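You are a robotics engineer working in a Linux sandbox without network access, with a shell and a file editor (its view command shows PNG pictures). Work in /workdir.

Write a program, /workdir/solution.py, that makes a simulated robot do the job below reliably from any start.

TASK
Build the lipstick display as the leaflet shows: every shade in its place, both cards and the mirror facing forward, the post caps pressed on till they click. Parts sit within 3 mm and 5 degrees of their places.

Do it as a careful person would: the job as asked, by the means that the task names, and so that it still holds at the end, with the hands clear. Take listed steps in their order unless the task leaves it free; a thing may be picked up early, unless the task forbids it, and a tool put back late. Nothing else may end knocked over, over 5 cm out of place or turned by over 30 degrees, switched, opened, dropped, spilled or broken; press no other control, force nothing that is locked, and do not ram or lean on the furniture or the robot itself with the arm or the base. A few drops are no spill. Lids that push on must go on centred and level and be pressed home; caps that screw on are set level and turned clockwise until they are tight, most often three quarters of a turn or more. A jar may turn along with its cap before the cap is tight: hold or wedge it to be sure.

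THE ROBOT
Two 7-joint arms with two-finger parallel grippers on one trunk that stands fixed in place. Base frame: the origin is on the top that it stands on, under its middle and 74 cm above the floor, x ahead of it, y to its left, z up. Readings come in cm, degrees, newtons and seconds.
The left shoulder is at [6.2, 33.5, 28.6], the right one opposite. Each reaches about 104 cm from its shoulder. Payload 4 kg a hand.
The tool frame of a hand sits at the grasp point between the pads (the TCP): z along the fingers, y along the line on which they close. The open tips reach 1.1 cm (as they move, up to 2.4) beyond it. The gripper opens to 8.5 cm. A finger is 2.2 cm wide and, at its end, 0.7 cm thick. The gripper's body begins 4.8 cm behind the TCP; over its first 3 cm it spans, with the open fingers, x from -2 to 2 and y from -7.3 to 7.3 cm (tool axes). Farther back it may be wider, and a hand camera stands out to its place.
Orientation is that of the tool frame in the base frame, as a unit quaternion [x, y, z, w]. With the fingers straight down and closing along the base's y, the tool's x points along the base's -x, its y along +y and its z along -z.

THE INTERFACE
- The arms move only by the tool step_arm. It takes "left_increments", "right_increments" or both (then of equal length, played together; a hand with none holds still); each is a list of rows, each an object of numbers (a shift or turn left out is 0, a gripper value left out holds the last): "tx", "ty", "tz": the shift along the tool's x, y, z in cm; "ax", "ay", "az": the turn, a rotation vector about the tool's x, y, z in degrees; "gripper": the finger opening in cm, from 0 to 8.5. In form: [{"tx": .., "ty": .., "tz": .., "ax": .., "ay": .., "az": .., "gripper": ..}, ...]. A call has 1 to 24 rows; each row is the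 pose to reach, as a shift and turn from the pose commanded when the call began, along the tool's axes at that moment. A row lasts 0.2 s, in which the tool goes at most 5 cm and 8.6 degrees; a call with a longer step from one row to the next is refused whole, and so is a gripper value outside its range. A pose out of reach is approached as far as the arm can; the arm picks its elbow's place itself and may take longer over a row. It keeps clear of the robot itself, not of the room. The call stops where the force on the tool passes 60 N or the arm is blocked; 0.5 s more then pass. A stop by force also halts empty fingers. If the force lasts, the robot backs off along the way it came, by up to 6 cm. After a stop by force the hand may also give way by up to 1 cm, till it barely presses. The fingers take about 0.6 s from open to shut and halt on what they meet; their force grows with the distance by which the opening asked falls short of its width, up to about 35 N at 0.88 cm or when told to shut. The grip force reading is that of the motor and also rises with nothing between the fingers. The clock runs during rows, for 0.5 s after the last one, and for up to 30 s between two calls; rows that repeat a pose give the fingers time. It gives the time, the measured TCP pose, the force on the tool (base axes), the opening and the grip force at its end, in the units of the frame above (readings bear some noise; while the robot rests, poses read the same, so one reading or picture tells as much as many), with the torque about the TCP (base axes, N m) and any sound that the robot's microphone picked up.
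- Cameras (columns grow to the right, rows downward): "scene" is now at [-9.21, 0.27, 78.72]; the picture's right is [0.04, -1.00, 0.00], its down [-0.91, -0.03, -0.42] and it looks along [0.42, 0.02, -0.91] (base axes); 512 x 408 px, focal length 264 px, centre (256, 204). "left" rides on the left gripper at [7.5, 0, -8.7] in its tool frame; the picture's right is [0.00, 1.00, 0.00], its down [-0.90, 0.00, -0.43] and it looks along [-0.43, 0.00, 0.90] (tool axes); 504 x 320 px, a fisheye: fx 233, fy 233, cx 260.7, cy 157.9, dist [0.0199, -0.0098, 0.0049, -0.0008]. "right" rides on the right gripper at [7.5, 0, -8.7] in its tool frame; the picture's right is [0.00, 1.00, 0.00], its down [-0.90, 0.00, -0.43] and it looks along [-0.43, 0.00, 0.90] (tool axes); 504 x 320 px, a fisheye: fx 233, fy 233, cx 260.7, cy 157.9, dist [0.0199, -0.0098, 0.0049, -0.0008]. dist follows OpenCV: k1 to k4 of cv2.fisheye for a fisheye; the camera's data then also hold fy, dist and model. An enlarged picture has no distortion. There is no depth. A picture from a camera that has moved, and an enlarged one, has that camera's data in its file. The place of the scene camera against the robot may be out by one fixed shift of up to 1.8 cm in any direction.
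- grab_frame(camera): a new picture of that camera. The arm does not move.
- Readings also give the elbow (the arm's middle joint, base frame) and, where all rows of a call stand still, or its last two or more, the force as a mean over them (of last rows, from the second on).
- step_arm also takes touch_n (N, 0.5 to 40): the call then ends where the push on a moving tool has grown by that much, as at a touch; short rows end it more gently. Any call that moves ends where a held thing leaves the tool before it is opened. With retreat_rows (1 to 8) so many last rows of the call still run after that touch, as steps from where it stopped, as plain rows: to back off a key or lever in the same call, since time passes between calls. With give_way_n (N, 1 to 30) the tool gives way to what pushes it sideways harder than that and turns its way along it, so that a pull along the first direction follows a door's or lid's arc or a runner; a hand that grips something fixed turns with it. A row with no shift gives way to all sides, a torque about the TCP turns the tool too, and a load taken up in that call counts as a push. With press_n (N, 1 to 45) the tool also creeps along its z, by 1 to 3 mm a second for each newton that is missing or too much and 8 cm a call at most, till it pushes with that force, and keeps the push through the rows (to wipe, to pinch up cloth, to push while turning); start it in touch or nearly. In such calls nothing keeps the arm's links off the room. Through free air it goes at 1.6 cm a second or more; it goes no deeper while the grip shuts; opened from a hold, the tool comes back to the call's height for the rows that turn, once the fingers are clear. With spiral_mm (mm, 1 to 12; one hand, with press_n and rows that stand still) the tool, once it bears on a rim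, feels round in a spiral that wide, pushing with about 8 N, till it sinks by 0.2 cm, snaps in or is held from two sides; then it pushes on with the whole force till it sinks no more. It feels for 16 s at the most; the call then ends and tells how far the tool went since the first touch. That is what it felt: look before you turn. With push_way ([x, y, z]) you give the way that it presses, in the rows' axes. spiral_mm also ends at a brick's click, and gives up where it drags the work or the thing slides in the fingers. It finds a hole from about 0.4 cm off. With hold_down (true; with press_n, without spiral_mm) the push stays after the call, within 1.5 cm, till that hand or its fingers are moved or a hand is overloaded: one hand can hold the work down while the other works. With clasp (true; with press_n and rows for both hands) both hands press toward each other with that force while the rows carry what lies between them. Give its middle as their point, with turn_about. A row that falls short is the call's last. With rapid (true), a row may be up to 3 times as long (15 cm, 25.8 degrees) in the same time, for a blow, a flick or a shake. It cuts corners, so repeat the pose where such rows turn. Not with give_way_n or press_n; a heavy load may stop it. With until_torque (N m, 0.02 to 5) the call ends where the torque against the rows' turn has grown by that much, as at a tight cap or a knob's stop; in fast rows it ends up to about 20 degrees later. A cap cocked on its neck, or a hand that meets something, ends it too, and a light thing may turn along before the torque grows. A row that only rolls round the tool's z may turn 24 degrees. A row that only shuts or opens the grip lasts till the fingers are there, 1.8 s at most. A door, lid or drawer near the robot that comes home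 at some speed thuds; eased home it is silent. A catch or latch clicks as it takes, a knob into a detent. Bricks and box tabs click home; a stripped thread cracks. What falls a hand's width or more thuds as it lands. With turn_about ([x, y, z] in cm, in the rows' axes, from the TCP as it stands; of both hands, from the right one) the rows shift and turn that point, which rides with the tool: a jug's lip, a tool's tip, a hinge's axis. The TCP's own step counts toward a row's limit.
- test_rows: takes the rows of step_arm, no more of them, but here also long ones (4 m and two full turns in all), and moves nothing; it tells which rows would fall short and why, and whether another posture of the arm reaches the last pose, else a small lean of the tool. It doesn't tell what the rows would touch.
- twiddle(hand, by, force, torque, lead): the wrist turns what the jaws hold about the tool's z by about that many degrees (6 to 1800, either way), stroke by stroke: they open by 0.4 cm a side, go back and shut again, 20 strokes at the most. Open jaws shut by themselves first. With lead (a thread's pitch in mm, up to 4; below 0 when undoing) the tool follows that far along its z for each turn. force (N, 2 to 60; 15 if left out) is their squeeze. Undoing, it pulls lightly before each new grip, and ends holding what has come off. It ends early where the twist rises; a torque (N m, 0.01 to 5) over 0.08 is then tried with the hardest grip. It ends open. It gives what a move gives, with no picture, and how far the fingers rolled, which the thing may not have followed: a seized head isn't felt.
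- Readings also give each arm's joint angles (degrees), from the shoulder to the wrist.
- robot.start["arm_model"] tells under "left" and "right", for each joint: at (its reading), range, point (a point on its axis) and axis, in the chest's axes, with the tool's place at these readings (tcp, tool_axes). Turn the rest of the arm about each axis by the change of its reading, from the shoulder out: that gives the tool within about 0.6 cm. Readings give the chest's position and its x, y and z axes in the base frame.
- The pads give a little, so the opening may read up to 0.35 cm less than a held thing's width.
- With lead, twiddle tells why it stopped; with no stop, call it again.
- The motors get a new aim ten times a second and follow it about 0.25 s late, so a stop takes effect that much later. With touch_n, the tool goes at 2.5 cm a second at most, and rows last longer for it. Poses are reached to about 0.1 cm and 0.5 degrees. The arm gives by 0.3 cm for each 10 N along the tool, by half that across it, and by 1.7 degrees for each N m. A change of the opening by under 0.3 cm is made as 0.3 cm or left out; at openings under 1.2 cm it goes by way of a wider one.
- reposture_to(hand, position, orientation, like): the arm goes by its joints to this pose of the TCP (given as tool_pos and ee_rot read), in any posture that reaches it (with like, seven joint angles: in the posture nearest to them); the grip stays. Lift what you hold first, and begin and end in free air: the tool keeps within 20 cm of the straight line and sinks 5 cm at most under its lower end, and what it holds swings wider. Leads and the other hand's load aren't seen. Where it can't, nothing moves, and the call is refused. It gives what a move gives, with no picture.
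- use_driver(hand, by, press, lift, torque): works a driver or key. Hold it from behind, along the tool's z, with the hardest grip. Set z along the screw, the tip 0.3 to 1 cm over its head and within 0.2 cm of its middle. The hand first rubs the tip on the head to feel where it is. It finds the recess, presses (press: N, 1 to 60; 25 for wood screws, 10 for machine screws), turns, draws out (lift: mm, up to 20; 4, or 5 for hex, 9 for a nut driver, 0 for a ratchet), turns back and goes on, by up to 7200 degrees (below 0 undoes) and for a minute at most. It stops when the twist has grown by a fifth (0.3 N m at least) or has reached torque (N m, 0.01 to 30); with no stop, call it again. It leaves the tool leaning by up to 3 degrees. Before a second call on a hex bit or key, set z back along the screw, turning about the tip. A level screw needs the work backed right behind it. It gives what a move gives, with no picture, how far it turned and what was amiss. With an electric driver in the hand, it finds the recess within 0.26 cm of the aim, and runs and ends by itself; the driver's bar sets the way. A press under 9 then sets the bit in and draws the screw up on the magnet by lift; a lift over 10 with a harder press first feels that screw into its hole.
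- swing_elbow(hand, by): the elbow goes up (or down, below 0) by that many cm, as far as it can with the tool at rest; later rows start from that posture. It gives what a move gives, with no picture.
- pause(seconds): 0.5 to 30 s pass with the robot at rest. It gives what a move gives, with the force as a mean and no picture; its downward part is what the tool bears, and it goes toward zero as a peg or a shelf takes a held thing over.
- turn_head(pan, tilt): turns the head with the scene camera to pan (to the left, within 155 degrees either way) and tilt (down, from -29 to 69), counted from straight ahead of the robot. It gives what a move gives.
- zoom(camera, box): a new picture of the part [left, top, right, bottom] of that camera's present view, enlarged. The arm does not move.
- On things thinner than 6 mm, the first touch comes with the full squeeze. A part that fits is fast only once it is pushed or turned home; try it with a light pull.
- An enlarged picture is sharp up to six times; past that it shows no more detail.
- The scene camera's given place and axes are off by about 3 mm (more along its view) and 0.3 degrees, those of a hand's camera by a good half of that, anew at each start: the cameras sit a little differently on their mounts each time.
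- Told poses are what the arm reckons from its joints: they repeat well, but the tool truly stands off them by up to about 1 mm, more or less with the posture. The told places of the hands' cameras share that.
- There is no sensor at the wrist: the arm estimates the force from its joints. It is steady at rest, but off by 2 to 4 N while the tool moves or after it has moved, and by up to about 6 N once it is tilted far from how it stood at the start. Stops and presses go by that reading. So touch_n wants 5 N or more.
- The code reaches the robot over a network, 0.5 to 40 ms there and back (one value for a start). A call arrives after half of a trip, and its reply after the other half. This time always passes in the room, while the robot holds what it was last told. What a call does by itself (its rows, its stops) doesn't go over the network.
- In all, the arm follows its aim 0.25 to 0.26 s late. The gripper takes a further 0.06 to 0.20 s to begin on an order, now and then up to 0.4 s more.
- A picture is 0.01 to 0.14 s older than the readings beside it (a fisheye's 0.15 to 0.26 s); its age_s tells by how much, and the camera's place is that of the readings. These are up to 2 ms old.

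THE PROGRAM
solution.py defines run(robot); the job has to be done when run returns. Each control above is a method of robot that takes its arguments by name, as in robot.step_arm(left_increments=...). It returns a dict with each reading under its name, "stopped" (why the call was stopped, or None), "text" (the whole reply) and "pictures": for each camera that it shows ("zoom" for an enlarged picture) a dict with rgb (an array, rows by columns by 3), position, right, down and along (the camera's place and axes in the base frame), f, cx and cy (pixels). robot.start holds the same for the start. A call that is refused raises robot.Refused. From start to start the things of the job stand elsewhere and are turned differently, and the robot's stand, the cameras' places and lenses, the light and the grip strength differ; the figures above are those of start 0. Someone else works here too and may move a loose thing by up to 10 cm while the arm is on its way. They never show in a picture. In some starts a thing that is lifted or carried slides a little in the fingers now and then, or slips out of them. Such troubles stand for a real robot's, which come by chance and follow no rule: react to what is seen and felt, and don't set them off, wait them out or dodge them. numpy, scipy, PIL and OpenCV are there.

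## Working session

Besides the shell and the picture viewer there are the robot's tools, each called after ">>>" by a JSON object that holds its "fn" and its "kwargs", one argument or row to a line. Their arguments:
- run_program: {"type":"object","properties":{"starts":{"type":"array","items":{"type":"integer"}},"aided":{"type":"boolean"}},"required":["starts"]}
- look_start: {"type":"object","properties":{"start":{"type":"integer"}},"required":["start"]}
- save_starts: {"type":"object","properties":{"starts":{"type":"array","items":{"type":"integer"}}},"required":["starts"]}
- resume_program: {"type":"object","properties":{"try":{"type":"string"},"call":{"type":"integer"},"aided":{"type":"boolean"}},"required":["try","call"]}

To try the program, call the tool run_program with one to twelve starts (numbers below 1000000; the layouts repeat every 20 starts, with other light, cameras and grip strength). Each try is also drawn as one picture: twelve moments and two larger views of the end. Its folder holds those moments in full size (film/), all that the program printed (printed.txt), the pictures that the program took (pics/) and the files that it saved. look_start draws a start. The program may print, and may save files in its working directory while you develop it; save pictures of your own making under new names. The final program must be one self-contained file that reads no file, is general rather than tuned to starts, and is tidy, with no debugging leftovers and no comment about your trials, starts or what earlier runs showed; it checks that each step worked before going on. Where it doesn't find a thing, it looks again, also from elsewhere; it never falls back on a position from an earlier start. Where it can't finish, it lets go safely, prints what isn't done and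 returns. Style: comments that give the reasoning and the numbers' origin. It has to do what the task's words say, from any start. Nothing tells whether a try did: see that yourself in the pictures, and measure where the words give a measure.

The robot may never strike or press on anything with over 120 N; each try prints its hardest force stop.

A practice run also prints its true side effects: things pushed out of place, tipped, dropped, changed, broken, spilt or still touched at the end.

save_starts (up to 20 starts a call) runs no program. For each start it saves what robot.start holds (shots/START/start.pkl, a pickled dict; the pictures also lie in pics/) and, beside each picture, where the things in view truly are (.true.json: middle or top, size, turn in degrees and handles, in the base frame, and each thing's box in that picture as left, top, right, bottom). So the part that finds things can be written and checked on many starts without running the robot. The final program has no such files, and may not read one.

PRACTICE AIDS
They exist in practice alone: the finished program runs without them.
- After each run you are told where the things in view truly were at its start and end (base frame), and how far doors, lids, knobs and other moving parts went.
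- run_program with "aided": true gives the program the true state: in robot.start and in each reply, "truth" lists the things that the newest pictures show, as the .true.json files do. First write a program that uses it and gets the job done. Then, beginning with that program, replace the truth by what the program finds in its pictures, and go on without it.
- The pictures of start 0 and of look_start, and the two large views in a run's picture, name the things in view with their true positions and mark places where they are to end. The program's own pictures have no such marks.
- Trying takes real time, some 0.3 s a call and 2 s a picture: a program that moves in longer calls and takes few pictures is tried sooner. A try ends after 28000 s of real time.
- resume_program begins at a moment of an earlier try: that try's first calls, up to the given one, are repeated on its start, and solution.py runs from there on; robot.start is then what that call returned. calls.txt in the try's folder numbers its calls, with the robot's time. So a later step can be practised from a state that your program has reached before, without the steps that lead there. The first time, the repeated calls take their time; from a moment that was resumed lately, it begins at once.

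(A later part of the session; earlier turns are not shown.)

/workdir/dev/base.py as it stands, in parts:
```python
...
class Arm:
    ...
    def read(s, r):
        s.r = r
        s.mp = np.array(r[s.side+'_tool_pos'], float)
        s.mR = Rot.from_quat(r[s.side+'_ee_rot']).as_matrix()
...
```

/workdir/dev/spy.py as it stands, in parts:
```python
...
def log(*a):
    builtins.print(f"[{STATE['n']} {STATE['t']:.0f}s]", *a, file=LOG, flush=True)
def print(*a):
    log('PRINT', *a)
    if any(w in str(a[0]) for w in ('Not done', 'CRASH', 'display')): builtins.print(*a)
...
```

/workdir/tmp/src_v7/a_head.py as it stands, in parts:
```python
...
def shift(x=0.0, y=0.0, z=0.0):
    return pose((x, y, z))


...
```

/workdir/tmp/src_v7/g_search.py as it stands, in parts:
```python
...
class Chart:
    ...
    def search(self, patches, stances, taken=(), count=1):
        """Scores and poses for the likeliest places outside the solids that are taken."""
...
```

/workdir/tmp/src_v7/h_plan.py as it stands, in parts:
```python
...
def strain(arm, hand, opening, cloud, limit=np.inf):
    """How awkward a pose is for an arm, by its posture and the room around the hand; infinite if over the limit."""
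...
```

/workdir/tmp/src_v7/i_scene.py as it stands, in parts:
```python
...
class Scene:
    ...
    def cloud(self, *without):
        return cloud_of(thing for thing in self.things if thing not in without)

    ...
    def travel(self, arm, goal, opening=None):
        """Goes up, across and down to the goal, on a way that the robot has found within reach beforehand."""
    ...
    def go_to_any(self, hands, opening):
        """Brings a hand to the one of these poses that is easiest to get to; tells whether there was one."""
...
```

```bash
cd /workdir; cat src/j_handler.py src/k_job.py
```

```text
# ---------------------------------------------------------------------------------------------------------------------
# Taking and placing
# ---------------------------------------------------------------------------------------------------------------------

# The holes leave 0.06 cm a side, about what a picture tells. A foot that lands on the rim is lifted and tried again at
# these offsets along and across the camera's view; along it, a picture tells least.
HOPS = sorted(itertools.product((0, 0.1, -0.1, 0.2, -0.2, 0.3, -0.3), (0, 0.07, -0.07, 0.14, -0.14)),
              key=lambda hop: norm(np.multiply(hop, (0.7, 1))))[:21]


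def hovers(thing, hand, opening):
    """The heights over a grasp from which the hand looks at a thing: over all parts, just over this one, and round it."""
    tips = lowest(finger_solids(opening), hand)
    over_all, over_it = OVER_PARTS + 0.5 - tips, carry(thing.pose, thing.corners)[:, 2].max() + 1.5 - tips
    return [over_all, over_it, 0] if over_all > over_it + 2.5 else [max(over_all, over_it), 0]


class Handler(Finder):
    def choose(self, thing, places):
        """A plan whose ways are free and that the robot itself finds within reach, or None. Tight ways come last."""
        cloud = self.cloud(thing)
        for rooms, barred in self.barred.items():
            for _ in range(12):
                if (plan := plan_move(self.arms, thing, thing.pose, places, cloud, barred)) is None:
                    break
                pick, put = thing.pose @ plan.spin @ plan.grasp.hand, plan.place @ plan.grasp.hand
                solids = hand_solids(plan.opening) + placed(thing.solids, inverse(plan.grasp.hand))
                if self.can_go(plan.arm, [pick, put], solids, cloud, rooms):
                    return plan
                barred.append((plan.arm, put if self.can_go(plan.arm, [pick], solids, cloud, rooms) else pick))
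        return None

    def take(self, thing, plan):
        """Comes down on a thing in stages with a look at each, since it may be moved while the arm is on its way."""
        arm, grasp = plan.arm, plan.spin @ plan.grasp.hand
        rises = hovers(thing, thing.pose @ grasp, plan.opening)
        self.travel(arm, shift(z=rises[0]) @ thing.pose @ grasp, plan.opening)
        for last, rise in zip([None] + rises, rises):
            if last:
                self.move(arm, [shift(z=last) @ thing.pose @ grasp])
                self.move(arm, [shift(z=rise) @ thing.pose @ grasp], step=0.5, touch_n=8)
                arm.rest()
            reach = 0.3 if last or thing not in self.loose else 0.7
            twist = 1 if thing not in self.loose else 3 if last or thing.period != 90 else 10
            found, quality = self.settle(thing, thing.pose, [self.look_at(arm, thing, thing.pose, 1.0)], reach, twist)
            if quality < SEEN:
                raise Lost(f"the {thing.name} is no longer where it was", thing.pose)
            thing.pose = found
        self.move(arm, [thing.pose @ grasp])
        arm.squeeze(0)
        arm.rest()
        width, view = arm.width, self.look_at(arm, thing, thing.pose)
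        found, quality = self.settle(thing, thing.pose, [view], 0.15, 0)
        if abs(width - plan.grasp.width) > 0.2 or quality < SEEN:
            arm.squeeze(plan.opening)
            raise Lost(f"the fingers closed to {width:.1f} cm, not on the {thing.name}", thing.pose)
        self.hold = Hold(arm, thing, inverse(view.hand) @ found @ plan.spin, width, [found @ plan.spin])
        thing.pose = None
        self.move(arm, [shift(z=3) @ arm.pose], step=0.6)

    def regard(self):
        """Looks how the held thing sits now: it can slide down between the pads and swing about them."""
        hold = self.hold
        self.check_hold()
        view, screens = self.look_at(hold.arm, hold.thing, hold.pose), self.screens()
        pads = level(view.hand @ shift(z=finger_reach(hold.width) - 0.9)) @ turn(z=yaw_of(view.hand))
        sits = inverse(pads) @ hold.pose
        solids = placed(hold.thing.solids, sits)
        slide, swing = hold.thing.slack
        reach = (0, 0.1, slide / 12, 0.3, swing / 10, 0.2)
        found, quality = fit(solids, pads, [view], reach, screens)
        if slide:
            slid, _ = fit(solids, pads, [view], (0, 0, slide, 0, swing, 0), screens)
            slid, better = fit(solids, slid, [view], reach, screens)
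            if better > quality + 0.02:         # in doubt it has not moved
                found, quality = slid, better
        if quality > SEEN:
            hold.grip = inverse(view.hand) @ found @ sits

    def sight(self, place, depth, holders):
        """The place as this hand's camera sees it from here; each posture has its own error of up to 1 mm."""
        if not holders:
            return place
        hold, frame = self.hold, level(place)
        foot = hold.thing.corners[:, :2].max(0)
        view = hold.arm.look(carry(place, lattice(*np.outer(foot + 4, (1, -1)), [depth])))
        solids = [solid for holder in holders for solid in placed(holder.solids, inverse(frame) @ holder.pose)]
        found, quality = fit(solids, frame, [view], (0.2, 0.2, 0, 0, 0, 0.2 * (foot.max() > 5)),
                             self.screens(*holders) + placed(hold.thing.solids, hold.pose))
        return found @ inverse(frame) @ place if quality > 0.5 else place

    def overhang(self):
        """How far along itself the held card's end is off. That end is the first step in colour along the top edge: it
        measures 4 or more in the smooth picture, and shade on the card stays under 1.3."""
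        hold, steps = self.hold, np.arange(-1.5, 1.5, 0.02)
        view = self.look_at(hold.arm, hold.thing, hold.pose, 1.5)
        side, (_, end, top) = np.sign(carry(inverse(hold.pose), view.eye)[1]), hold.thing.corners.max(0)
        colours = sample(view.smooth, view.pixels(carry(hold.pose, lattice([0], side * (end + steps), [top])))[None])[0]
        slope = norm(colours[4:] - colours[:-4])
        first = np.argmax(slope > 2)
        return side * steps[first + np.argmax(slope[first:first + 8]) + 2] if slope[first] > 2 else 0.0

    def level_out(self, rim, narrow):
        """Sets a card down beside its slot: that swings it level between the pads and tells its height. On the narrow
        tops of the posts one end may find no hold, which shows as a touch that comes late."""
        hold, arm, beside = self.hold, self.hold.arm, rim @ shift(x=-0.62)      # midway from groove to post's face
        self.move(arm, [hold.hand_at(shift(z=2.5) @ beside)])
        arm.touch(hold.hand_at(shift(z=-0.4 if narrow else -1.5) @ beside), 0.15, TOUCH + 2)
        arm.rest()
        self.check_hold()
        late = rim[2, 3] - hold.pose[2, 3]
        print(hold.thing.name, "levelled at", (inverse(beside) @ hold.pose)[:3, 3].round(2), round(self.overhang(), 2))
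        if narrow and late > 0.17:
            raise Trouble(f"the {hold.thing.name} hangs askew")
        hold.grip = inverse(arm.pose) @ shift(z=late) @ hold.pose @ shift(y=self.overhang())
        self.move(arm, [shift(z=1) @ arm.pose], step=0.5)

    def sink(self, aim, depth):
        """Lowers the held thing from just over the rim till it touches; tells whether that is on the floor."""
        hold, arm, narrow = self.hold, self.hold.arm, depth == GROOVE
        foot = hold.thing.corners[hold.thing.corners[:, 2] < 1]
        entered = depth - (1.5 if narrow else 0.6)
        for height, step, touch in ((entered, 0.1, TOUCH), (-0.6, 0.2, TOUCH), (-0.6, 0.1, 2 * TOUCH)):
            if arm.touch(hold.hand_at(shift(z=height) @ aim), step, touch) or height < 0 or arm.reply["stopped"]:
                arm.rest()
                self.regard()
                gap = carry(hold.pose, foot)[:, 2].max() - aim[2, 3]
                print(hold.thing.name, "foot at", (inverse(level(aim)) @ hold.pose)[:3, 3].round(2), round(gap, 2))
                if gap < 0.45 or gap > depth - 0.3:
                    return gap < 0.45
            elif narrow and abs(self.overhang()) > 0.1:     # it swings under 4 N, which is too little to feel
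                raise Trouble(f"the {hold.thing.name} has caught with one end")
        return False

    def lower(self, place, depth, holders=()):
        """Brings the held thing down into a hole of this depth; returns where it then stands."""
        hold, arm = self.hold, self.hold.arm
        hold.rests += [place, shift(z=depth) @ place]
        self.travel(arm, hold.hand_at(shift(z=depth + 2.5) @ place))
        self.regard()
        for hop in [(0, 0)] + HOPS:
            if not any(hold.thing.slack):
                self.level_out(shift(z=depth) @ self.sight(place, depth, holders), depth == GROOVE)
            self.move(arm, [hold.hand_at(shift(z=depth + 1) @ place)])
            arm.rest()
            self.regard()
            seen = self.sight(place, depth, holders)
            aim = shift(*carry(turn(z=yaw_of(arm.pose)), (*hop, 0))) @ seen
            for height in (0.7, 0.4):       # the second move makes up for what the first has missed
                self.move(arm, [hold.hand_at(shift(z=depth + height) @ aim)])
            if self.sink(aim, depth):
                return seen
            self.move(arm, [shift(z=max(place[2, 3] + depth + 2.5 - hold.pose[2, 3], 0.5)) @ arm.pose], step=0.6)
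        raise Trouble(f"the {hold.thing.name} does not go in")

    def let_go(self, place, away=(0, 0, 1)):
        """Opens the fingers, draws back and checks that the thing rests at its place."""
        (arm, thing, width), self.hold = (self.hold.arm, self.hold.thing, self.hold.width), None
        thing.pose = place
        arm.squeeze(float(np.clip(width + LET_GO, 1.3, WIDE)))      # under 1.2 cm the fingers go by way of a wider opening
        if thing is self.mirror and width > 1.2:        # held by its stem, it has its disc right over the fingers
            self.move(arm, [arm.pose @ shift(z=-1.5)], step=0.5)
        self.move(arm, [shift(*np.multiply(away, 7)) @ arm.pose], step=1.0)
        arm.rest()
        view = self.look_at(arm, thing, place)
        found, quality = self.settle(thing, place, [view], 0.25, 1)
        if quality < SEEN:
            raise Lost(f"the {thing.name} does not rest where it was let go", place)
        thing.pose = found
        return view

    def set_down(self, place):
        """Lowers the held thing till it touches a flat top, and lets it go."""
        hold, arm = self.hold, self.hold.arm
        hold.rests.append(place)
        self.travel(arm, hold.hand_at(shift(z=2.5) @ place))
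        self.regard()
        self.move(arm, [hold.hand_at(shift(z=1) @ place)])
        if not arm.touch(hold.hand_at(shift(z=-1.5) @ place)):
            self.check_hold()
            raise Trouble(f"the {hold.thing.name} does not touch down")
        self.let_go(place)

    def free_spots(self, thing, stances):
        """Spot by spot, those midway between the arms first, the poses in which the thing has room on the bare table."""
        def roomy(frame):
            cells = ((carry(frame, thing.skin)[:, :2] - TABLE_LOW) / Chart.CELL).astype(int)
            return all(cv2.pointPolygonTest(self.table, (x, y), True) > 2 for x, y, _ in carry(frame, thing.corners)) \
                and self.bare[tuple(cells.T)].mean() > 0.6 and clearance(thing.solids, shift(z=1) @ frame, cloud, 3.1) > 3

        cloud = self.cloud(thing)
        spots = itertools.product(range(12, 60, 5), range(-55, 60, 5))
        for x, y in sorted(spots, key=lambda spot: np.hypot(spot[0] - 24, spot[1])):
            if poses := list(filter(roomy, (shift(x, y) @ stance for stance in stances))):
                yield poses

    def stop_over(self, thing, stances, onward):
        """Sets a thing on a free spot in one of the stances, from where it can be brought on to one of the places
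        that onward tells for that pose. Tells whether there was such a spot."""
        cloud = self.cloud(thing)
        for poses in itertools.islice(self.free_spots(thing, stances), 30):
            while plan := self.choose(thing, poses):
                if plan_move(self.arms, thing, plan.place, onward(plan.place), cloud, self.barred[ROOMY]):
                    self.take(thing, plan)
                    self.set_down(plan.place)
                    return True
                poses = [frame for frame in poses if frame is not plan.place]
        return False

    def fetch(self, thing, place):
        """Takes a thing so that it can be brought to the place, and returns that as the grasp turns it. If no one
        grasp will do, it is first stood on a free spot; if it lies in a tight place, it is even first laid on one."""
        places, upright = [place @ spin for spin in thing.spins()], [turn(z=yaw) for yaw in range(0, 360, 30)]
        flat = thing.resting([side for side in thing.sides if side[0] == 90], 30)
        stand_up = partial(self.stop_over, thing, upright, lambda _: places)
        lay_out = partial(self.stop_over, thing, flat, lambda at: [shift(*at[:2, 3]) @ stance for stance in upright])
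        # Standing it up first squares a thing and shows its sides, but the mirror's stem is rather thin to stand on.
        plan = None if thing.fallen and thing is not self.mirror else self.choose(thing, places)
        if plan is None and (thing in self.loose or thing.fallen):
            if stand_up() or thing.fallen and lay_out() and stand_up():
                if thing.marks:
                    self.identify(thing, [thing.pose], self.circle_round(thing, thing.pose[:2, 3]))
                plan = self.choose(thing, places)
        if plan is None:
            raise Trouble(f"no arm can bring the {thing.name} to its place")
        self.take(thing, plan)
        return plan.place

    def put_back(self, thing):
        """Frees the hand: the held thing goes back to where it was taken from, or else onto a free spot."""
        home = self.hold.rests[0]
        in_rack = thing in self.racked and abs(home[2, 3] - RACK_FLOOR) < 0.2 and not lies(home)
        stance = shift(*-carry(home, thing.middle)[:2], -carry(home, thing.skin)[:, 2].min()) @ home
        spots = (poses[0] for poses in self.free_spots(thing, [stance]))
        for place in itertools.chain([home], itertools.islice(spots, 20)):
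            try:
                return self.let_go(self.lower(home, RACK_TOP - RACK_FLOOR)) if in_rack and place is home else self.set_down(place)
            except Trouble:
                if not self.hold:
                    raise
        raise Trouble(f"the {thing.name} cannot be set down")


# ---------------------------------------------------------------------------------------------------------------------
# The job
# ---------------------------------------------------------------------------------------------------------------------

ROUNDS = 5          # how often a part is tried


def stands_at(frame, place):
    return norm((frame - place)[:3, 3]) < 0.3 and tilt_of(frame) < 3


class Builder(Handler):
    @property
    def clicks(self):
        return sum(arm.clicks for arm in self.arms)

    def insert(self, thing, place, depth, holders):
        if not stands_at(thing.pose, place):        # one that slips out over its hole may drop in
            self.let_go(self.lower(self.fetch(thing, place), depth, holders))

    def into_base(self, thing, spot, yaw=0, rim=BASE_TOP):
        self.insert(thing, self.base.pose @ shift(*spot, FLOOR) @ turn(z=yaw), rim - FLOOR, [self.base])

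    def into_riser(self, thing, hole):
        self.insert(thing, self.riser.pose @ shift(*hole, RISER_TOP - HOLE), HOLE, [self.riser])

    def slide_header(self, thing):
        left, right = (post.pose[:3, 3] for post in self.posts)
        middle = shift(*(left + right) / 2) @ turn(z=bearing_of(left - right) - 90)
        self.insert(thing, middle @ shift(z=POST_TOP - GROOVE), GROOVE, self.posts)

    def cap_post(self, thing, holder, clicks):
        """Sets a cap on its peg and presses it with the shut fingertips till there are more clicks than before."""
        self.insert(thing, holder.pose @ shift(z=POST_TOP), PEG, [holder])
        over = level(thing.pose) @ shift(z=CAP_TOP + finger_reach(0) + 3)
        if not self.go_to_any([over @ fingers_down(yaw) for yaw in range(0, 360, 30)], 0.0):
            raise Trouble("no hand gets over the post cap")
        arm = self.working
        top = shift(z=-3) @ arm.pose
        self.move(arm, [shift(z=0.6) @ top])
        arm.touch(shift(z=-0.5) @ top)
        for force in (15, 25, 35, 45):
            if self.clicks == clicks:
                arm.press(force)
        self.move(arm, [shift(z=5) @ top], step=1.0)
        if self.clicks == clicks:
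            raise Lost("the post cap did not click", thing.pose)

    def set_riser(self, thing):
        """The header card leaves no room for an upright hand over the riser's recess. So the riser goes in leaning
        forward, as deep as the recess takes it that way, and slides home when it is let go."""
        home = self.base.pose @ shift(*RISER_PLACE, FLOOR)
        if stands_at(thing.pose, home):
            return
        entry = self.base.pose @ shift(*RISER_PLACE, BASE_TOP) @ shift(x=-2.05) @ turn(y=-8.6) @ shift(2, 0, -0.85)
        place = self.fetch(thing, entry)
        hold, arm = self.hold, self.hold.arm
        hold.rests += [home, place]
        self.travel(arm, hold.hand_at(shift(-0.5, 0, 2) @ place))
        self.regard()
        place = self.sight(place, 1, [self.base])
        self.move(arm, [hold.hand_at(shift(z=1.2) @ place)])
        arm.touch(hold.hand_at(place))
        view = self.let_go(home, (-0.2, 0, 1.2))
        found, _ = best_of(fit(thing.solids, frame, [view], (0.2, 0.1, 0.5, 2, 4, 0.3), self.screens(thing))
                           for frame in (thing.pose, entry))
        if not stands_at(found, home):
            thing.pose = found
            raise Trouble("the gloss riser has not slid home")

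    def steps(self):
        """The leaflet's seven steps. Each gives its parts, each with how it goes in, and the parts that it rests on."""
        yield {post: partial(self.into_base, spot=spot, yaw=yaw, rim=SOCKET_TOP)
               for post, spot, yaw in zip(self.posts, SOCKETS, (0, 180))}, []
        yield {self.header: self.slide_header}, self.posts
        for cap, post in zip(self.caps, self.posts):
            yield {cap: partial(self.cap_post, holder=post, clicks=self.clicks)}, [self.header]
        yield {self.riser: self.set_riser}, []
        yield {gloss: partial(self.into_riser, hole=hole) for gloss, hole in zip(self.glosses, RISER_HOLES)}, [self.riser]
        for parts in (zip((self.mirror, self.strip, self.pot), (MIRROR_PLACE, STRIP_PLACE, POT_PLACE)),
                      zip(self.lipsticks, RINGS)):
            yield {thing: partial(self.into_base, spot=spot) for thing, spot in parts}, []

    def works(self, task, thing):
        """Runs a task on a part. If it goes wrong, that is told and the hand rises clear."""
        try:
            task(thing)
            return True
        except Trouble as trouble:
            print(f"Trouble: {trouble}.")
            if isinstance(trouble, Lost):
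                thing.pose, thing.haunts = None, trouble.haunts
            if (arm := self.working) and arm.pose[2, 3] < 2 * OVER_PARTS:
                arm.follow([shift(z=np.clip(arm.headroom(arm.pose), 0, 5)) @ arm.pose], step=1.0)
            return False

    def attempt(self, thing, action):
        """Tries to put in one part. After a failure the hand is freed, and lost parts are looked for at once, lest the
        hand knock them over."""
        known = [other for other in self.loose if other is not thing and other.pose is not None]
        if thing.pose is not None and self.works(action, thing):
            self.done.add(thing)
        if self.hold and not self.works(self.put_back, thing) and self.hold:
            raise Trouble("the hand cannot be freed")
        for other in [thing] + known:
            if other.pose is None:
                self.works(self.find, other)

    def build(self):
        """Works through the steps; within one, a part that fails waits till the others are out of its way. What is
        still left at the end is tried again, as the table is clear by then."""
        self.survey()
        for parts, supports in itertools.chain(self.steps(), self.steps()):
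            barred = {thing: {ROOMY: [], TIGHT: []} for thing in parts}
            for _, thing in itertools.product(range(ROUNDS), parts):
                if thing not in self.done and self.done.issuperset(supports):
                    self.barred = barred[thing]
                    self.attempt(thing, parts[thing])
        self.engage(None)


def run(robot):
    builder = Builder(robot)
    try:
        builder.build()
    except Trouble as trouble:
        print(f"Trouble: {trouble}.")
    missing = [thing.name for thing in builder.racked + builder.loose if thing not in builder.done]
    print(f"Not done: {', '.join(missing)}." if missing else "The display is built.")
```

```bash
cd /workdir; cat dev/spy.py dev/inject.py dev/cfg.py dev/exp_card.py dev/mk.sh dev/sum.py
```

```text
# ---- development logging (not part of the final program)
import sys, pickle, traceback, builtins, re, time
np.set_printoptions(precision=2, suppress=True, linewidth=200)
LOG = open('log.txt', 'w'); STATE = dict(n=0, t=0, k=0); FITS = []
def log(*a):
    builtins.print(f"[{STATE['n']} {STATE['t']:.0f}s]", *a, file=LOG, flush=True)
def print(*a):
    log('PRINT', *a)
    if any(w in str(a[0]) for w in ('Not done', 'CRASH', 'display')): builtins.print(*a)
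def ps(F): return f"{F[:3,3]} yaw {yaw_of(F):.1f} tilt {tilt_of(F):.1f}"
class Spy:
    def __init__(s, r): s._r = r
    def __getattr__(s, k):
        a = getattr(s._r, k)
        if k in ('start', 'Refused'): return a
        def f(**kw):
            r = a(**kw); STATE['n'] += 1; STATE['t'] = r.get('time', STATE['t'])
            side = kw.get('hand') or ('left' if 'left_increments' in kw else 'right')
            extra = [l for l in r['text'].split('\n') if not re.match(r'(time|left_|right_|chest|head pan|left joints allow|right joints allow)', l) and l.strip()]
            if k == 'step_arm':
                rows = kw[side + '_increments']; opts = {o: v for o, v in kw.items() if 'incr' not in o and o != 'push_way'}
                if opts or r['stopped'] or len(rows) == 1 and rows[0].get('gripper') == 0 or extra:
                    log(' step', side[0], len(rows), opts, 'pos', np.array(r[side + '_tool_pos']), 'F', np.array(r[side + '_ft_force']).round(1), np.array(r[side + '_ft_torque']), 'w', r[side + '_grip_width'], r[side + '_gripper_force'], '|', ' / '.join(extra).replace('the force on the tool changed by as much as was asked', 'TOUCH').split('; the commanded pose')[0][:300], 'HEARD' * ('heard' in r['text']))
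            elif k == 'test_rows':
                if 'every row' not in r['text']: log(' test', r['text'][:300])
            elif k in ('reposture_to',) or r.get('stopped') or k != 'zoom' and 'sound' in r['text'].lower(): log(' ', k, ' / '.join(extra)[:200], np.round(STATE.get(side, 0)), '->', np.round(r.get(side + '_joint angles', 0)), 'moved', np.array(r.get(side + '_tool_pos', 0)) - kw.get('position', 0))
            for s_ in ('left', 'right'): STATE[s_] = r.get(s_ + '_joint angles', STATE.get(s_))
            if r.get('truth'): STATE['truth'] = r['truth']
            return r
        return f
_fit = fit
def true_gap(th, F):
    if th is None or not STATE.get('truth'): return ''
    words = th.name.split(); mid = carry(F, (th.corners.min(0) + th.corners.max(0)) / 2)
    c = [o for o in STATE['truth'] if all(w in o['name'].split() for w in words)]
    if not c: return ''
    o = min(c, key=lambda o: norm(np.array(o['centre']) - mid))
    return f"TRUE gap {np.array(o['centre']) - mid} tilt {o.get('tilt')} yaw {o.get('yaw')}"
def pack(v):
    return {k: (v.rgb.astype('uint8') if k == 'rgb' else getattr(v, k)) for k in ('rgb', 'focal', 'middle', 'camera', 'hand', 'opening')}
PACKS = {}
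def fit(solids, frame, views, reach, screens=(), **kw):
    F, q = _fit(solids, frame, views, reach, screens, **kw)
    f = sys._getframe(1)
    if f.f_code.co_name == '<genexpr>': f = f.f_back
    who = f.f_code.co_name; L = f.f_locals
    th = L.get('thing') or getattr(L.get('hold'), 'thing', None)
    d = inverse(L['pads'] if who == 'regard' else frame) @ F
    if who != 'calibrate' and not (who == 'settle' and any(n in [x.name for x in traceback.extract_stack()] for n in ('guesses', 'identify', 'check_neighbours'))):
        T = F @ L['sits'] if who == 'regard' else F @ inverse(frame) @ L['guess'] if who == 'settle' else None
        who = f.f_back.f_code.co_name if who == 'settle' else who + '/' + f.f_back.f_back.f_code.co_name if who == 'regard' else who
        gap = true_gap(th, T) if T is not None else ''
        if not (who.startswith('regard') and reach[2] > 1):
            log(f' fit#{len(FITS)}', who, getattr(th, 'name', ''), 'd', d[:3, 3], turn_of(d), 'q', round(q, 2), gap)
        for v in views[:3]:
            if not hasattr(v, 'packed'): v.packed = pack(v)
        FITS.append(dict(who=who, name=getattr(th, 'name', ''), solids=[(s.shape, s.frame, s.half, s.sharp, s.bevel) for s in solids], frame=frame, result=F, reach=reach, q=q, T=T, gap=gap,
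                         screens=[(s.shape, s.frame, s.half, s.sharp, s.bevel) for s in screens], views=[v.packed for v in views[:3]]))
    return F, q
_regard = Handler.regard
def regard(self):
    h = self.hold; before = h.pose; _regard(self); d = inverse(level(before) @ turn(z=yaw_of(h.arm.pose))) @ h.pose @ inverse(before) @ level(before) @ turn(z=yaw_of(h.arm.pose))
    log(' REGARD', h.thing.name, 'foot moved', d[:3, 3], turn_of(d), true_gap(h.thing, h.pose))
Handler.regard = regard
_plan_move = plan_move
def plan_move(arms, thing, *a, **kw):
    p = _plan_move(arms, thing, *a, **kw)
    if sys._getframe(1).f_code.co_name != 'choose' or not p: return p
    if p: log('PLAN', thing.name, ps(thing.pose), '->', p.arm.side, 'pick yaw', round(yaw_of(thing.pose @ p.spin @ p.grasp.hand)), 'to', p.place[:3, 3].round(), round(tilt_of(p.place)), 'put yaw', round(yaw_of(p.place @ p.grasp.hand)), 'lean', round(180 - tilt_of(p.grasp.hand)), 'cost', round(p.cost, 1))
    else: log('PLAN', thing.name, ps(thing.pose), 'none')
    return p
_calibrate = Scene.calibrate
def calibrate(self, arm, *a):
    _calibrate(self, arm, *a); d = inverse(CAMERA_MOUNT) @ arm.mount
    log('CAL', arm.side, d[:3, 3], turn_of(d), 'offset', arm.offset, 'base', ps(self.base.pose))
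Scene.calibrate = calibrate
_run = run
def run(robot):
    t0 = time.process_time()
    try: _run(Spy(robot))
    except Exception: print('CRASH', traceback.format_exc()[-1500:])
    import resource; log('cpu', round(time.process_time() - t0), 'MB', resource.getrusage(resource.RUSAGE_SELF).ru_maxrss // 1000)
    pickle.dump(FITS, open('fits.pkl', 'wb'))

_find = Finder.find
def find(self, thing):
    try: _find(self, thing)
    finally:
        log('FIND', thing.name, 'none' if thing.pose is None else ps(thing.pose) + ' ' + true_gap(thing, thing.pose),
            [(o['centre'], o['tilt']) for o in STATE.get('truth', []) if all(w in o['name'].split() for w in thing.name.split())])
Finder.find = find

_identify = Finder.identify; IDS = []
def identify(self, thing, frames, views):
    ok = _identify(self, thing, frames, views)
    log(f'IDENT#{len(IDS)}', thing.name, len(views), len(frames), ps(frames[0]) if len(frames) else '', '->', ok and ps(thing.pose) + ' ' + true_gap(thing, thing.pose))
    d = dict(name=thing.name, guess=frames[0] if len(frames) else None, spot=STATE.get('spot'), ok=ok, views=[pack(v) for v in views], things=[t.pose for t in self.things], index=self.things.index(thing), truth=STATE.get('truth'))
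    pickle.dump(d, open(f'id{len(IDS)}.pkl', 'wb')); IDS.append(0)
    return ok
Finder.identify = identify
_circle_round = Finder.circle_round
def circle_round(self, thing, spot):
    STATE['spot'] = spot; log('CIRCLE', thing.name, spot); return _circle_round(self, thing, spot)
Finder.circle_round = circle_round
_travel = Scene.travel
def travel(self, arm, goal, *a):
    _travel(self, arm, goal, *a); d = inverse(goal) @ arm.pose
    if norm(d[:3, 3]) > 0.3 or norm(turn_of(d)) > 1: log(' TRAVEL off', d[:3, 3], turn_of(d))
Scene.travel = travel


# drops on purpose, to practise the recovery
DROPPED = set(); RNG = np.random.default_rng(SEED)
_move = Scene.move
def move(self, arm, way, **options):
    h = self.hold
    if h and len(way) > 3 and sys._getframe(1).f_code.co_name == 'travel' and h.thing not in DROPPED and any(w in h.thing.name for w in WHICH):
        DROPPED.add(h.thing); k = max(int(len(way) * RNG.uniform(*SHARE)), 1)
        if k > 1: arm.follow(way[:k - 1], step=1.0)
        start = arm.pose; rows = arm.rows([between(start, way[k - 1], s / 4) for s in range(1, 9)], start)
        for r in rows[3:]: r['gripper'] = h.width + 0.8
        arm.note(arm.call('step_arm', **{arm.side + '_increments': rows})); arm.aim = arm.pose; arm.squeeze(0)
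        log('NOTE dropped', h.thing.name, ps(h.pose)); self.check_hold()
    _move(self, arm, way, **options)
Scene.move = move
_steps = Builder.steps
def steps(self):
    for parts, supports in _steps(self):
        yield {t: a for t, a in parts.items() if not any(w in t.name for w in SKIP)}, supports
Builder.steps = steps
ROUNDS = 2
SEED=1; WHICH=('post','mirror','pink gloss','red gloss','pot','red lip','purple lip'); SHARE=(0.05,0.5); SKIP=('strip','orange','beige','purple gloss','pink lip','brown')


def build(self):
    self.survey()
    for thing, action in next(self.steps())[0].items(): self.attempt(thing, action)
    for thing in (self.header, self.strip):
        spots = self.free_spots(thing, thing.resting([(90, 0)], 90))
        for poses in spots:
            places = [shift(*carry(flat, thing.middle)[:2]) @ turn(z=yaw_of(flat)) @ shift(x=-thing.size[2] / 2, z=0.5) @ turn(y=12) for flat in poses]
            if plan := self.choose(thing, places): break
        flat = next(f for f, p in zip(poses, places) if p is plan.place); self.take(thing, plan)
        arm = plan.arm; hold = self.hold
        self.travel(arm, hold.hand_at(shift(z=0.2) @ plan.place))
        self.hold = None; arm.squeeze(8.5); arm.follow([shift(z=12) @ arm.pose]); thing.pose = flat
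        V = self.circle_round(thing, carry(flat, thing.middle)[:2])
        ok = self.identify(thing, self.guesses(thing, carry(flat, thing.middle)[:2], V), V)
        log('NOTE', ok, ps(thing.pose), true_gap(thing, thing.pose))
        if not ok: continue
        w = thing.size[2]; mid = level(thing.pose @ shift(*thing.middle)) @ turn(z=bearing_of(thing.pose[:3, 1])); mid[2, 3] = 0
        hands = [mid @ shift(z=0.06 + finger_reach(w)) @ fingers_down(yaw) for yaw in (0, 180)]
        self.go_to_any([shift(z=10) @ h for h in hands], w + 1.0); arm = self.working; hand = shift(z=-10) @ arm.pose
        self.move(arm, [shift(z=1) @ hand]); self.move(arm, [hand], step=0.2); arm.rest()
        self.look_at(arm, thing, thing.pose); arm.squeeze(w - 0.15); arm.rest(); log('NOTE', arm.width, arm.reply['text'][-600:])
        self.move(arm, [shift(z=5) @ hand], step=0.5); arm.rest(2); self.look_at(arm, thing, shift(z=5) @ thing.pose); log('NOTE lifted', arm.width, true_gap(thing, thing.pose))
        if thing is self.header: arm.squeeze(0); arm.rest(2); self.look_at(arm, thing, shift(z=5) @ thing.pose); log('NOTE hard', arm.width, true_gap(thing, thing.pose))
        self.move(arm, [hand], step=0.5); arm.squeeze(w + 1); self.move(arm, [shift(z=12) @ hand])
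Builder.build = build
#!/bin/bash
cd /workdir; cat src/*.py dev/spy.py "$@" > solution.py; python3 -m py_compile solution.py && echo ok
# compact summary of logs: python sum.py 014
import sys,glob,re
vec=lambda s:[float(x) for x in s.split()]
for f in sorted(glob.glob(f'/workdir/runs/{sys.argv[1]}*/log.txt'),key=lambda f:int(f.split('start')[-1].split('/')[0])):
    print('==',f.split('/')[-2]); L=open(f).read().split('\n')
    for l in L:
        show=any(w in l for w in (' test ','spiral','CRASH','none','cpu','NOTE')) or ('heard' in l and 'snap' not in l) or ('stopped' in l and 'TOUCH' not in l)
        if 'PRINT' in l:
            m=re.search(r'foot at \[(.*?)\] (\S+)',l)
            show=not m or max(map(abs,vec(m.group(1))+[float(m.group(2))]))>.3
        m=re.search(r'REGARD.*moved \[(.*?)\] \[(.*?)\]',l)
        if m and (max(map(abs,vec(m.group(1))))>.2 or max(map(abs,vec(m.group(2))))>1.2): show=True
        m=re.search(r'TRUE gap \[(.*?)\] tilt (\S+)',l)
        if m and max(map(abs,vec(m.group(1))))>.32 and ' spot ' not in l and ' regard' not in l: show=True
        m=re.search(r' q ([\d.]+)',l)
        if m and float(m.group(1))<.5 and ' spot ' not in l: show=True
        if show: print(re.sub(r'\s+',' ',l)[:int(sys.argv[2]) if len(sys.argv)>2 else 170])
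```

```bash
cd /workdir; python3 - <<'E'
s=open('dev/exp_card.py').read()
a="""        self.go_to_any([shift(z=10) @ h for h in hands], w + 1.0); arm = self.working; hand = shift(z=-10) @ arm.pose
"""
b="""        cl = self.cloud(thing)
        c, arm, hand = min(((strain(a, shift(z=0.1) @ h, w + 1, cl), a, h) for a in self.arms for h in hands), key=lambda c: c[0]); log('NOTE strain', c, arm.side)
        self.travel(arm, shift(z=10) @ hand, min(w + 1.0, 8.5))
"""
assert a in s
open('dev/exp_card.py','w').write(s.replace(a,b))
E
dev/mk.sh dev/exp_card.py; cat runs/032_start37/calls.txt | tail -5; grep -n "NOTE\|PLAN\|IDENT" runs/032_start37/log.txt | cut -c1-220
```

```text
ok
408 444.1 s step_arm
409 444.9 s swing_elbow
410 445.8 s step_arm
411 446.8 s pause
412 451.1 s step_arm
28:[274 262s] PLAN post [41.95 39.91  0.5 ] yaw -0.1 tilt 0.0 -> left pick yaw 90 to [39. 10.  1.] 0 put yaw 90 lean 0 cost 1.9
48:[313 329s] PLAN post [41.94 33.91  0.5 ] yaw -0.1 tilt 0.0 -> left pick yaw -90 to [ 39. -13.   1.] 0 put yaw 90 lean 0 cost 2.1
49:[313 329s] PLAN post [41.94 33.91  0.5 ] yaw -0.1 tilt 0.0 -> left pick yaw -90 to [ 39. -13.   1.] 0 put yaw 90 lean 10 cost 2.7
50:[313 329s] PLAN post [41.94 33.91  0.5 ] yaw -0.1 tilt 0.0 -> left pick yaw -90 to [ 39. -13.   1.] 0 put yaw 90 lean 10 cost 2.8
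51:[313 329s] PLAN post [41.94 33.91  0.5 ] yaw -0.1 tilt 0.0 -> left pick yaw -90 to [ 39. -13.   1.] 0 put yaw 90 lean 20 cost 3.6
71:[354 380s] PLAN header card [46.24 31.4   0.5 ] yaw -0.1 tilt 0.0 -> left pick yaw -90 to [24. 30.  0.] 12 put yaw -90 lean 0 cost 1.6
78:[404 433s] IDENT#0 header card 3 10 [30.3  29.23  0.15] yaw -179.6 tilt 90.0 -> [30.25 29.98  0.15] yaw -179.5 tilt 90.0 TRUE gap [0.05 0.15 0.05] tilt 90 yaw -89.0
79:[404 433s] NOTE True [30.25 29.98  0.15] yaw -179.5 tilt 90.0 TRUE gap [0.05 0.15 0.05] tilt 90 yaw -89.0
```

>>> {"fn": "run_program", "kwargs": {
  "starts": [37],
  "aided": true
}}

```text
start 37: the program ran to its end; ended at 570 s after 505 calls; force stops 0; side effects: none; picture: runs/033_start37/film.png
truly, at the start (base frame, cm): grooved post middle [42.0, 40.0, 8.9], turned -90.0 degrees; grooved post middle [42.0, 34.0, 8.9], turned -90.0 degrees; header card middle [46.3, 31.5, 4.0], turned -90.0 degrees; shade strip middle [37.7, 31.5, 2.4], turned -90.0 degrees; round mirror middle [42.0, 24.5, 6.6], turned -90.0 degrees; gloss riser middle [44.9, 49.9, 2.2], turned 164.0 degrees; wand pot middle [47.4, 8.8, 3.4], turned -109.0 degrees; red tester lipstick middle [34.1, -34.3, 3.6], turned -9.0 degrees; orange tester lipstick middle [17.0, -23.3, 3.6], turned -173.0 degrees; pink tester lipstick middle [33.0, -44.3, 3.6], turned 137.0 degrees; purple tester lipstick middle [30.6, -38.6, 3.6], turned 118.0 degrees; beige tester lipstick middle [33.0, -51.8, 3.6], turned -85.0 degrees; brown tester lipstick middle [54.0, 2.5, 3.6], turned 160.0 degrees; pink tester gloss middle [37.0, -40.0, 3.9], turned -92.0 degrees; orange tester gloss middle [44.2, -46.4, 3.9], turned -72.0 degrees; red tester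 gloss middle [39.6, -24.0, 3.9], turned -88.0 degrees
truly, at the end (base frame, cm): grooved post middle [39.2, 10.5, 9.2], turned -90.0 degrees; grooved post middle [39.2, -12.5, 9.2], turned 90.0 degrees; header card middle [26.7, 30.2, 0.2], turned -90.0 degrees; shade strip middle [17.1, 25.1, 0.2], turned -90.0 degrees; round mirror middle [42.0, 24.5, 6.6], turned -90.0 degrees; gloss riser middle [44.9, 49.9, 2.2], turned 164.0 degrees; wand pot middle [47.4, 8.8, 3.4], turned -109.0 degrees; red tester lipstick middle [34.1, -34.3, 3.6], turned -9.0 degrees; orange tester lipstick middle [17.0, -23.3, 3.6], turned -173.0 degrees; pink tester lipstick middle [33.0, -44.3, 3.6], turned 137.0 degrees; purple tester lipstick middle [30.6, -38.6, 3.6], turned 118.0 degrees; beige tester lipstick middle [33.0, -51.8, 3.6], turned -85.0 degrees; brown tester lipstick middle [54.0, 2.5, 3.6], turned 160.0 degrees; pink tester gloss middle [37.0, -40.0, 3.9], turned -92.0 degrees; orange tester gloss middle [44.2, -46.4, 3.9], turned -72.0 degrees; red tester gloss middle [39.6, -24.0, 3.9], turned -88.0 degrees
Not done: mirror, header card, shade strip, gloss riser, pink gloss, orange gloss, red gloss, purple gloss, red lipstick, orange lipstick, pink lipstick, purple lipstick, beige lipstick, brown lipstick, wand pot, post cap, post cap.
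```

```bash
cd /workdir; sed -n '78,140p' runs/033_start37/log.txt | cut -c1-260; ls runs/033_start37/pics | tail -12
```

```text
[405 436s] IDENT#0 header card 3 10 [30.1  29.23  0.15] yaw -179.6 tilt 90.0 -> [30.14 30.08  0.14] yaw -179.8 tilt 90.0 TRUE gap [0.06 0.03 0.06] tilt 90 yaw -90.0
[405 436s] NOTE True [30.14 30.08  0.14] yaw -179.8 tilt 90.0 TRUE gap [0.06 0.03 0.06] tilt 90 yaw -90.0
[405 436s] NOTE strain 1.3354493620472414 right
[410 452s]   reposture_to  [-53.  14.  52.  86. -11.  86.  16.] -> [-86.  11.   9.  85.  -2.  84.   5.] moved [ 0.01 -0.03  0.02]
[426 477s] NOTE 7.0 2]
left_grip_width: 8.51
left_gripper_force: 0.0
left_joint angles: [-86.0, 10.8, 8.9, 84.9, -1.7, 84.6, 4.7]
left_elbow: [6.0, 41.01, 69.89]
right_tool_pos: [26.75, 30.08, 1.68]
right_ee_rot: [0.705, 0.709, -0.001, 0.0]
right_ft_force: [0.2, 0.7, 4.2]
right_mean force: [0.26, 0.2, 3.09]
right_ft_torque: [-0.26, -0.01, 0.15]
right_grip_width: 7.0
right_gripper_force: 25.0
right_joint angles: [67.2, 65.9, -12.3, 50.4, 12.3, 64.8, 12.7]
right_elbow: [21.41, 2.09, 45.91]
chest position: [0.0, -0.0, 28.57]
chest axes: [[1.0, 0.0, 0.0], [0.0, 1.0, 0.0], [0.0, 0.0, 1.0]]
head pan, tilt: [-0.4, 65.4]
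[429 482s] NOTE lifted 7.0 TRUE gap [0.06 0.03 4.86] tilt 90 yaw -90.0
[430 483s]  step r 1 {} pos [26.76 30.07  6.55] F [-0.1 -0.3 -2. ] [ 0.02 -0.1  -0.03] w 7.0 24.9 |  
[432 486s] NOTE hard 7.0 TRUE gap [0.06 0.03 4.86] tilt 90 yaw -90.0
[435 491s] PLAN shade strip [37.61 31.4   0.5 ] yaw -0.1 tilt 0.0 -> right pick yaw -90 to [15. 25.  0.] 12 put yaw -90 lean 20 cost 6.3
[443 497s]  fit#49 take shade strip d [ 0.03 -0.04  0.  ] [0.   0.   0.11] q 0.95 TRUE gap [0.05 0.07 0.  ] tilt 0 yaw -90.0
[445 500s]  step r 9 {'touch_n': 8} pos [37.74 33.28  8.47] F [ 1.  -0.7  1.2] [ 0.04  0.08 -0.02] w 2.27 0.0 |  
[447 501s]  fit#50 take shade strip d [0.01 0.01 0.  ] [0.   0.   0.01] q 0.95 TRUE gap [0.06 0.07 0.  ] tilt 0 yaw -90.0
[449 504s]  step r 7 {'touch_n': 8} pos [37.74 33.22  5.38] F [1.3 0.4 1.1] [-0.06  0.08 -0.05] w 2.24 0.1 |  
[451 505s]  fit#51 take shade strip d [ 0.   -0.02  0.  ] [ 0.    0.   -0.01] q 0.97 TRUE gap [0.04 0.07 0.  ] tilt 0 yaw -90.0
[453 507s]  step r 1 {} pos [37.75 33.24  5.42] F [-0.7  0.5  2.1] [-0.07 -0.15 -0.12] w 0.31 20.9 |  
[455 508s]  fit#52 take shade strip d [ 0.01 -0.01  0.  ] [0. 0. 0.] q 0.98 TRUE gap [0.03 0.06 0.  ] tilt 0 yaw -90.0
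[465 525s] CIRCLE shade strip [17. 25.]
[487 551s]   reposture_to  [-60.  11.  41.  87.  -8.  84.  12.] -> [-87.  10.   8.  86.  -1.  84.   5.] moved [-0.01  0.04 -0.01]
[497 562s] IDENT#1 shade strip 3 10 [15.1  25.8   0.15] yaw -0.0 tilt 90.0 -> [15.12 25.14  0.16] yaw 0.5 tilt 90.0 TRUE gap [ 0.08 -0.05  0.04] tilt 90 yaw -90.0
[497 562s] NOTE True [15.12 25.14  0.16] yaw 0.5 tilt 90.0 TRUE gap [ 0.08 -0.05  0.04] tilt 90 yaw -90.0
[497 562s] NOTE strain inf left
[498 562s]  test left hand would fall short: row 18 (row 18: joint 4 at its end (1 is at the shoulder); short by 5.2 cm and 0.0 degrees; no clear posture reaches the last pose from here; it does with the tool turned by [0.0, 15.0, 0.0] degrees about the base a
[499 562s]  test left hand would fall short: row 20 (row 20: joint 4 at its end (1 is at the shoulder); short by 5.2 cm and 0.0 degrees; no clear posture reaches the last pose from here; it does with the tool turned by [0.0, 15.0, 0.0] degrees about the base a
[500 562s]  test left hand would fall short: row 20 (row 20: joint 4 at its end (1 is at the shoulder); short by 5.2 cm and 0.0 degrees; no clear posture reaches the last pose from here; it does with the tool turned by [0.0, 15.0, 0.0] degrees about the base a
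[501 562s]  test left hand would fall short: row 18 (row 18: joint 4 at its end (1 is at the shoulder); short by 5.3 cm and 0.0 degrees; no clear posture reaches the last pose from here; it does with the tool turned by [0.0, 15.0, 0.0] degrees about the base a
[502 562s]  test left hand would fall short: row 20 (row 20: joint 4 at its end (1 is at the shoulder); short by 5.3 cm and 0.0 degrees; no clear posture reaches the last pose from here; it does with the tool turned by [0.0, 15.0, 0.0] degrees about the base a
[503 562s]  test left hand would fall short: row 20 (row 20: joint 4 at its end (1 is at the shoulder); short by 5.1 cm and 0.0 degrees; no clear posture reaches the last pose from here; it does with the tool turned by [0.0, 15.0, 0.0] degrees about the base a
[504 562s]  test left hand would fall short: row 18 (row 18: joint 4 at its end (1 is at the shoulder); short by 5.0 cm and 0.0 degrees; no clear posture reaches the last pose from here; it does with the tool turned by [0.0, 15.0, 0.0] degrees about the base a
[505 562s]  test left hand would fall short: row 20 (row 20: joint 4 at its end (1 is at the shoulder); short by 5.0 cm and 0.0 degrees; no clear posture reaches the last pose from here; it does with the tool turned by [0.0, 15.0, 0.0] degrees about the base a
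[505 562s] PRINT Trouble: the left arm finds no free way.
[505 562s] PRINT Not done: mirror, header card, shade strip, gloss riser, pink gloss, orange gloss, red gloss, purple gloss, red lipstick, orange lipstick, pink lipstick, purple lipstick, beige lipstick, brown lipstick, wand pot, post cap, post cap.
[505 562s] cpu 55 MB 587
490_zoom.json
490_zoom.png
494_zoom.json
494_zoom.png
498_zoom.json
498_zoom.png
517_zoom.json
517_zoom.png
525_zoom.json
525_zoom.png
542_zoom.json
542_zoom.png
```

```bash
cd /workdir; cat dev/slips.py; python3 - <<'E'
import glob,re,collections,numpy as np
Q=collections.defaultdict(list); W=collections.defaultdict(list)
for f in sorted(glob.glob('runs/0[12][0-9]_*/log.txt')):
    if int(f[5:8])<16: continue
    name=None;w0=None
    for l in open(f):
        m=re.search(r'fit#\d+ regard/(\w+) (.*?) d \[.* q ([\d.]+)',l)
        if m: Q[m.group(2).split()[-1],m.group(1)].append(float(m.group(3)))
        m=re.search(r'PLAN (.*?) \[',l)
        if m: name=m.group(1).split()[-1]; w0=None
        m=re.search(r'step \w (\d+) (\{.*?\}).* w (\S+) (\S+) \|',l)
        if m and name:
            w,fo=float(m.group(3)),float(m.group(4))
            if m.group(2)=='{}' and m.group(1)=='1' and fo>10: w0=w
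            elif w0 is not None and fo>10 and w>0.1: W[name].append(w-w0)
for k,v in sorted(Q.items()): print(k,len(v),np.sort(v)[:6],np.median(v))
for k,v in W.items(): print(k,len(v),np.sort(v)[:6].round(2),np.sort(v)[-3:].round(2))
E
cd dev; python3 slips.py 2>/dev/null | tail -30
```

```text
import sys,glob,re
for f in sorted(sum((glob.glob(f'/workdir/runs/{r}*/log.txt') for r in sys.argv[1:]),[])):
    out=[]
    for l in open(f):
        m=re.search(r'\[(\d+) (\d+)s\]  REGARD (.*) foot moved \[(.*?)\] \[(.*?)\](?: TRUE gap \[(.*?)\])?',l)
        if m:
            d=list(map(float,m.group(4).split())); g=list(map(float,m.group(6).split())) if m.group(6) else [0,0,0]
            if d[2]+g[2]<-0.15 and (d[2]<-.15 or g[2]<-.2): out.append(f"{m.group(3)}@{m.group(2)} {d[2]+g[2]:.2f}")
        m=re.search(r'\[(\d+) (\d+)s\] PRINT.*?the (.*) (has slipped|is no longer)',l)
        if m: out.append(f"{'OUT' if 'slip' in m.group(4) else 'MOVED'} {m.group(3)}@{m.group(2)}")
    print(f.split('/')[-2],'; '.join(out))
('cap', 'lower') 288 [0.28 0.33 0.35 0.36 0.36 0.4 ] 0.86
('cap', 'set_down') 21 [0.29 0.3  0.31 0.36 0.36 0.37] 0.53
('cap', 'sink') 144 [0.32 0.4  0.43 0.62 0.62 0.62] 0.83
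('card', 'lower') 112 [0.26 0.32 0.38 0.41 0.43 0.46] 0.835
('card', 'set_down') 1 [0.56] 0.56
('card', 'sink') 88 [0.29 0.34 0.35 0.35 0.39 0.4 ] 0.58
('gloss', 'lower') 416 [0.68 0.69 0.74 0.77 0.77 0.78] 0.87
('gloss', 'set_down') 24 [0.39 0.67 0.75 0.76 0.78 0.78] 0.83
('gloss', 'sink') 208 [0. 0. 0. 0. 0. 0.] 0.92
('lipstick', 'lower') 556 [0.51 0.67 0.67 0.68 0.68 0.71] 0.84
('lipstick', 'set_down') 20 [0.5  0.5  0.51 0.54 0.56 0.57] 0.65
('lipstick', 'sink') 278 [0.65 0.65 0.71 0.71 0.72 0.72] 0.84
('mirror', 'lower') 192 [0.58 0.58 0.6  0.65 0.65 0.71] 0.87
('mirror', 'set_down') 4 [0.42 0.51 0.52 0.57] 0.515
('mirror', 'sink') 138 [0.5  0.57 0.71 0.71 0.73 0.73] 0.87
('post', 'lower') 256 [0.43 0.5  0.52 0.53 0.53 0.54] 0.83
('post', 'set_down') 8 [0.31 0.74 0.84 0.84 0.84 0.88] 0.84
('post', 'sink') 132 [0.44 0.74 0.75 0.76 0.76 0.76] 0.82
('pot', 'lower') 92 [0.69 0.7  0.71 0.72 0.73 0.73] 0.86
('pot', 'set_down') 8 [0.51 0.57 0.57 0.59 0.77 0.78] 0.6799999999999999
('pot', 'sink') 46 [0.71 0.72 0.72 0.73 0.74 0.75] 0.825
('riser', 'lower') 12 [0.64 0.64 0.68 0.68 0.68 0.68] 0.685
('riser', 'set_down') 6 [0.49 0.7  0.71 0.71 0.73 0.73] 0.71
('riser', 'set_riser') 64 [0.39 0.61 0.61 0.64 0.66 0.76] 0.84
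('riser', 'sink') 6 [0.68 0.68 0.72 0.72 0.8  0.8 ] 0.72
('strip', 'lower') 94 [0.43 0.43 0.49 0.63 0.63 0.65] 0.87
('strip', 'sink') 96 [0.42 0.59 0.6  0.6  0.66 0.66] 0.905
post 133 [-0.03 -0.03  0.    0.    0.    0.  ] [0. 0. 0.]
card 225 [-0.04 -0.04 -0.04 -0.04 -0.04 -0.04] [0. 0. 0.]
cap 125 [-0.2  -0.05 -0.05  0.    0.    0.  ] [0.   0.   0.04]
riser 44 [0. 0. 0. 0. 0. 0.] [0.   0.   0.05]
gloss 241 [-0.05 -0.05 -0.05 -0.05 -0.05 -0.05] [0. 0. 0.]
strip 117 [-0.02 -0.02 -0.02 -0.02 -0.02 -0.02] [0.07 0.07 0.07]
mirror 100 [-0.03  0.    0.    0.    0.    0.  ] [0. 0. 0.]
pot 57 [-0.05 -0.05 -0.05 -0.02 -0.02 -0.02] [0. 0. 0.]
lipstick 328 [-0.09 -0.05 -0.05 -0.05 -0.05 -0.05] [0. 0. 0.]
```

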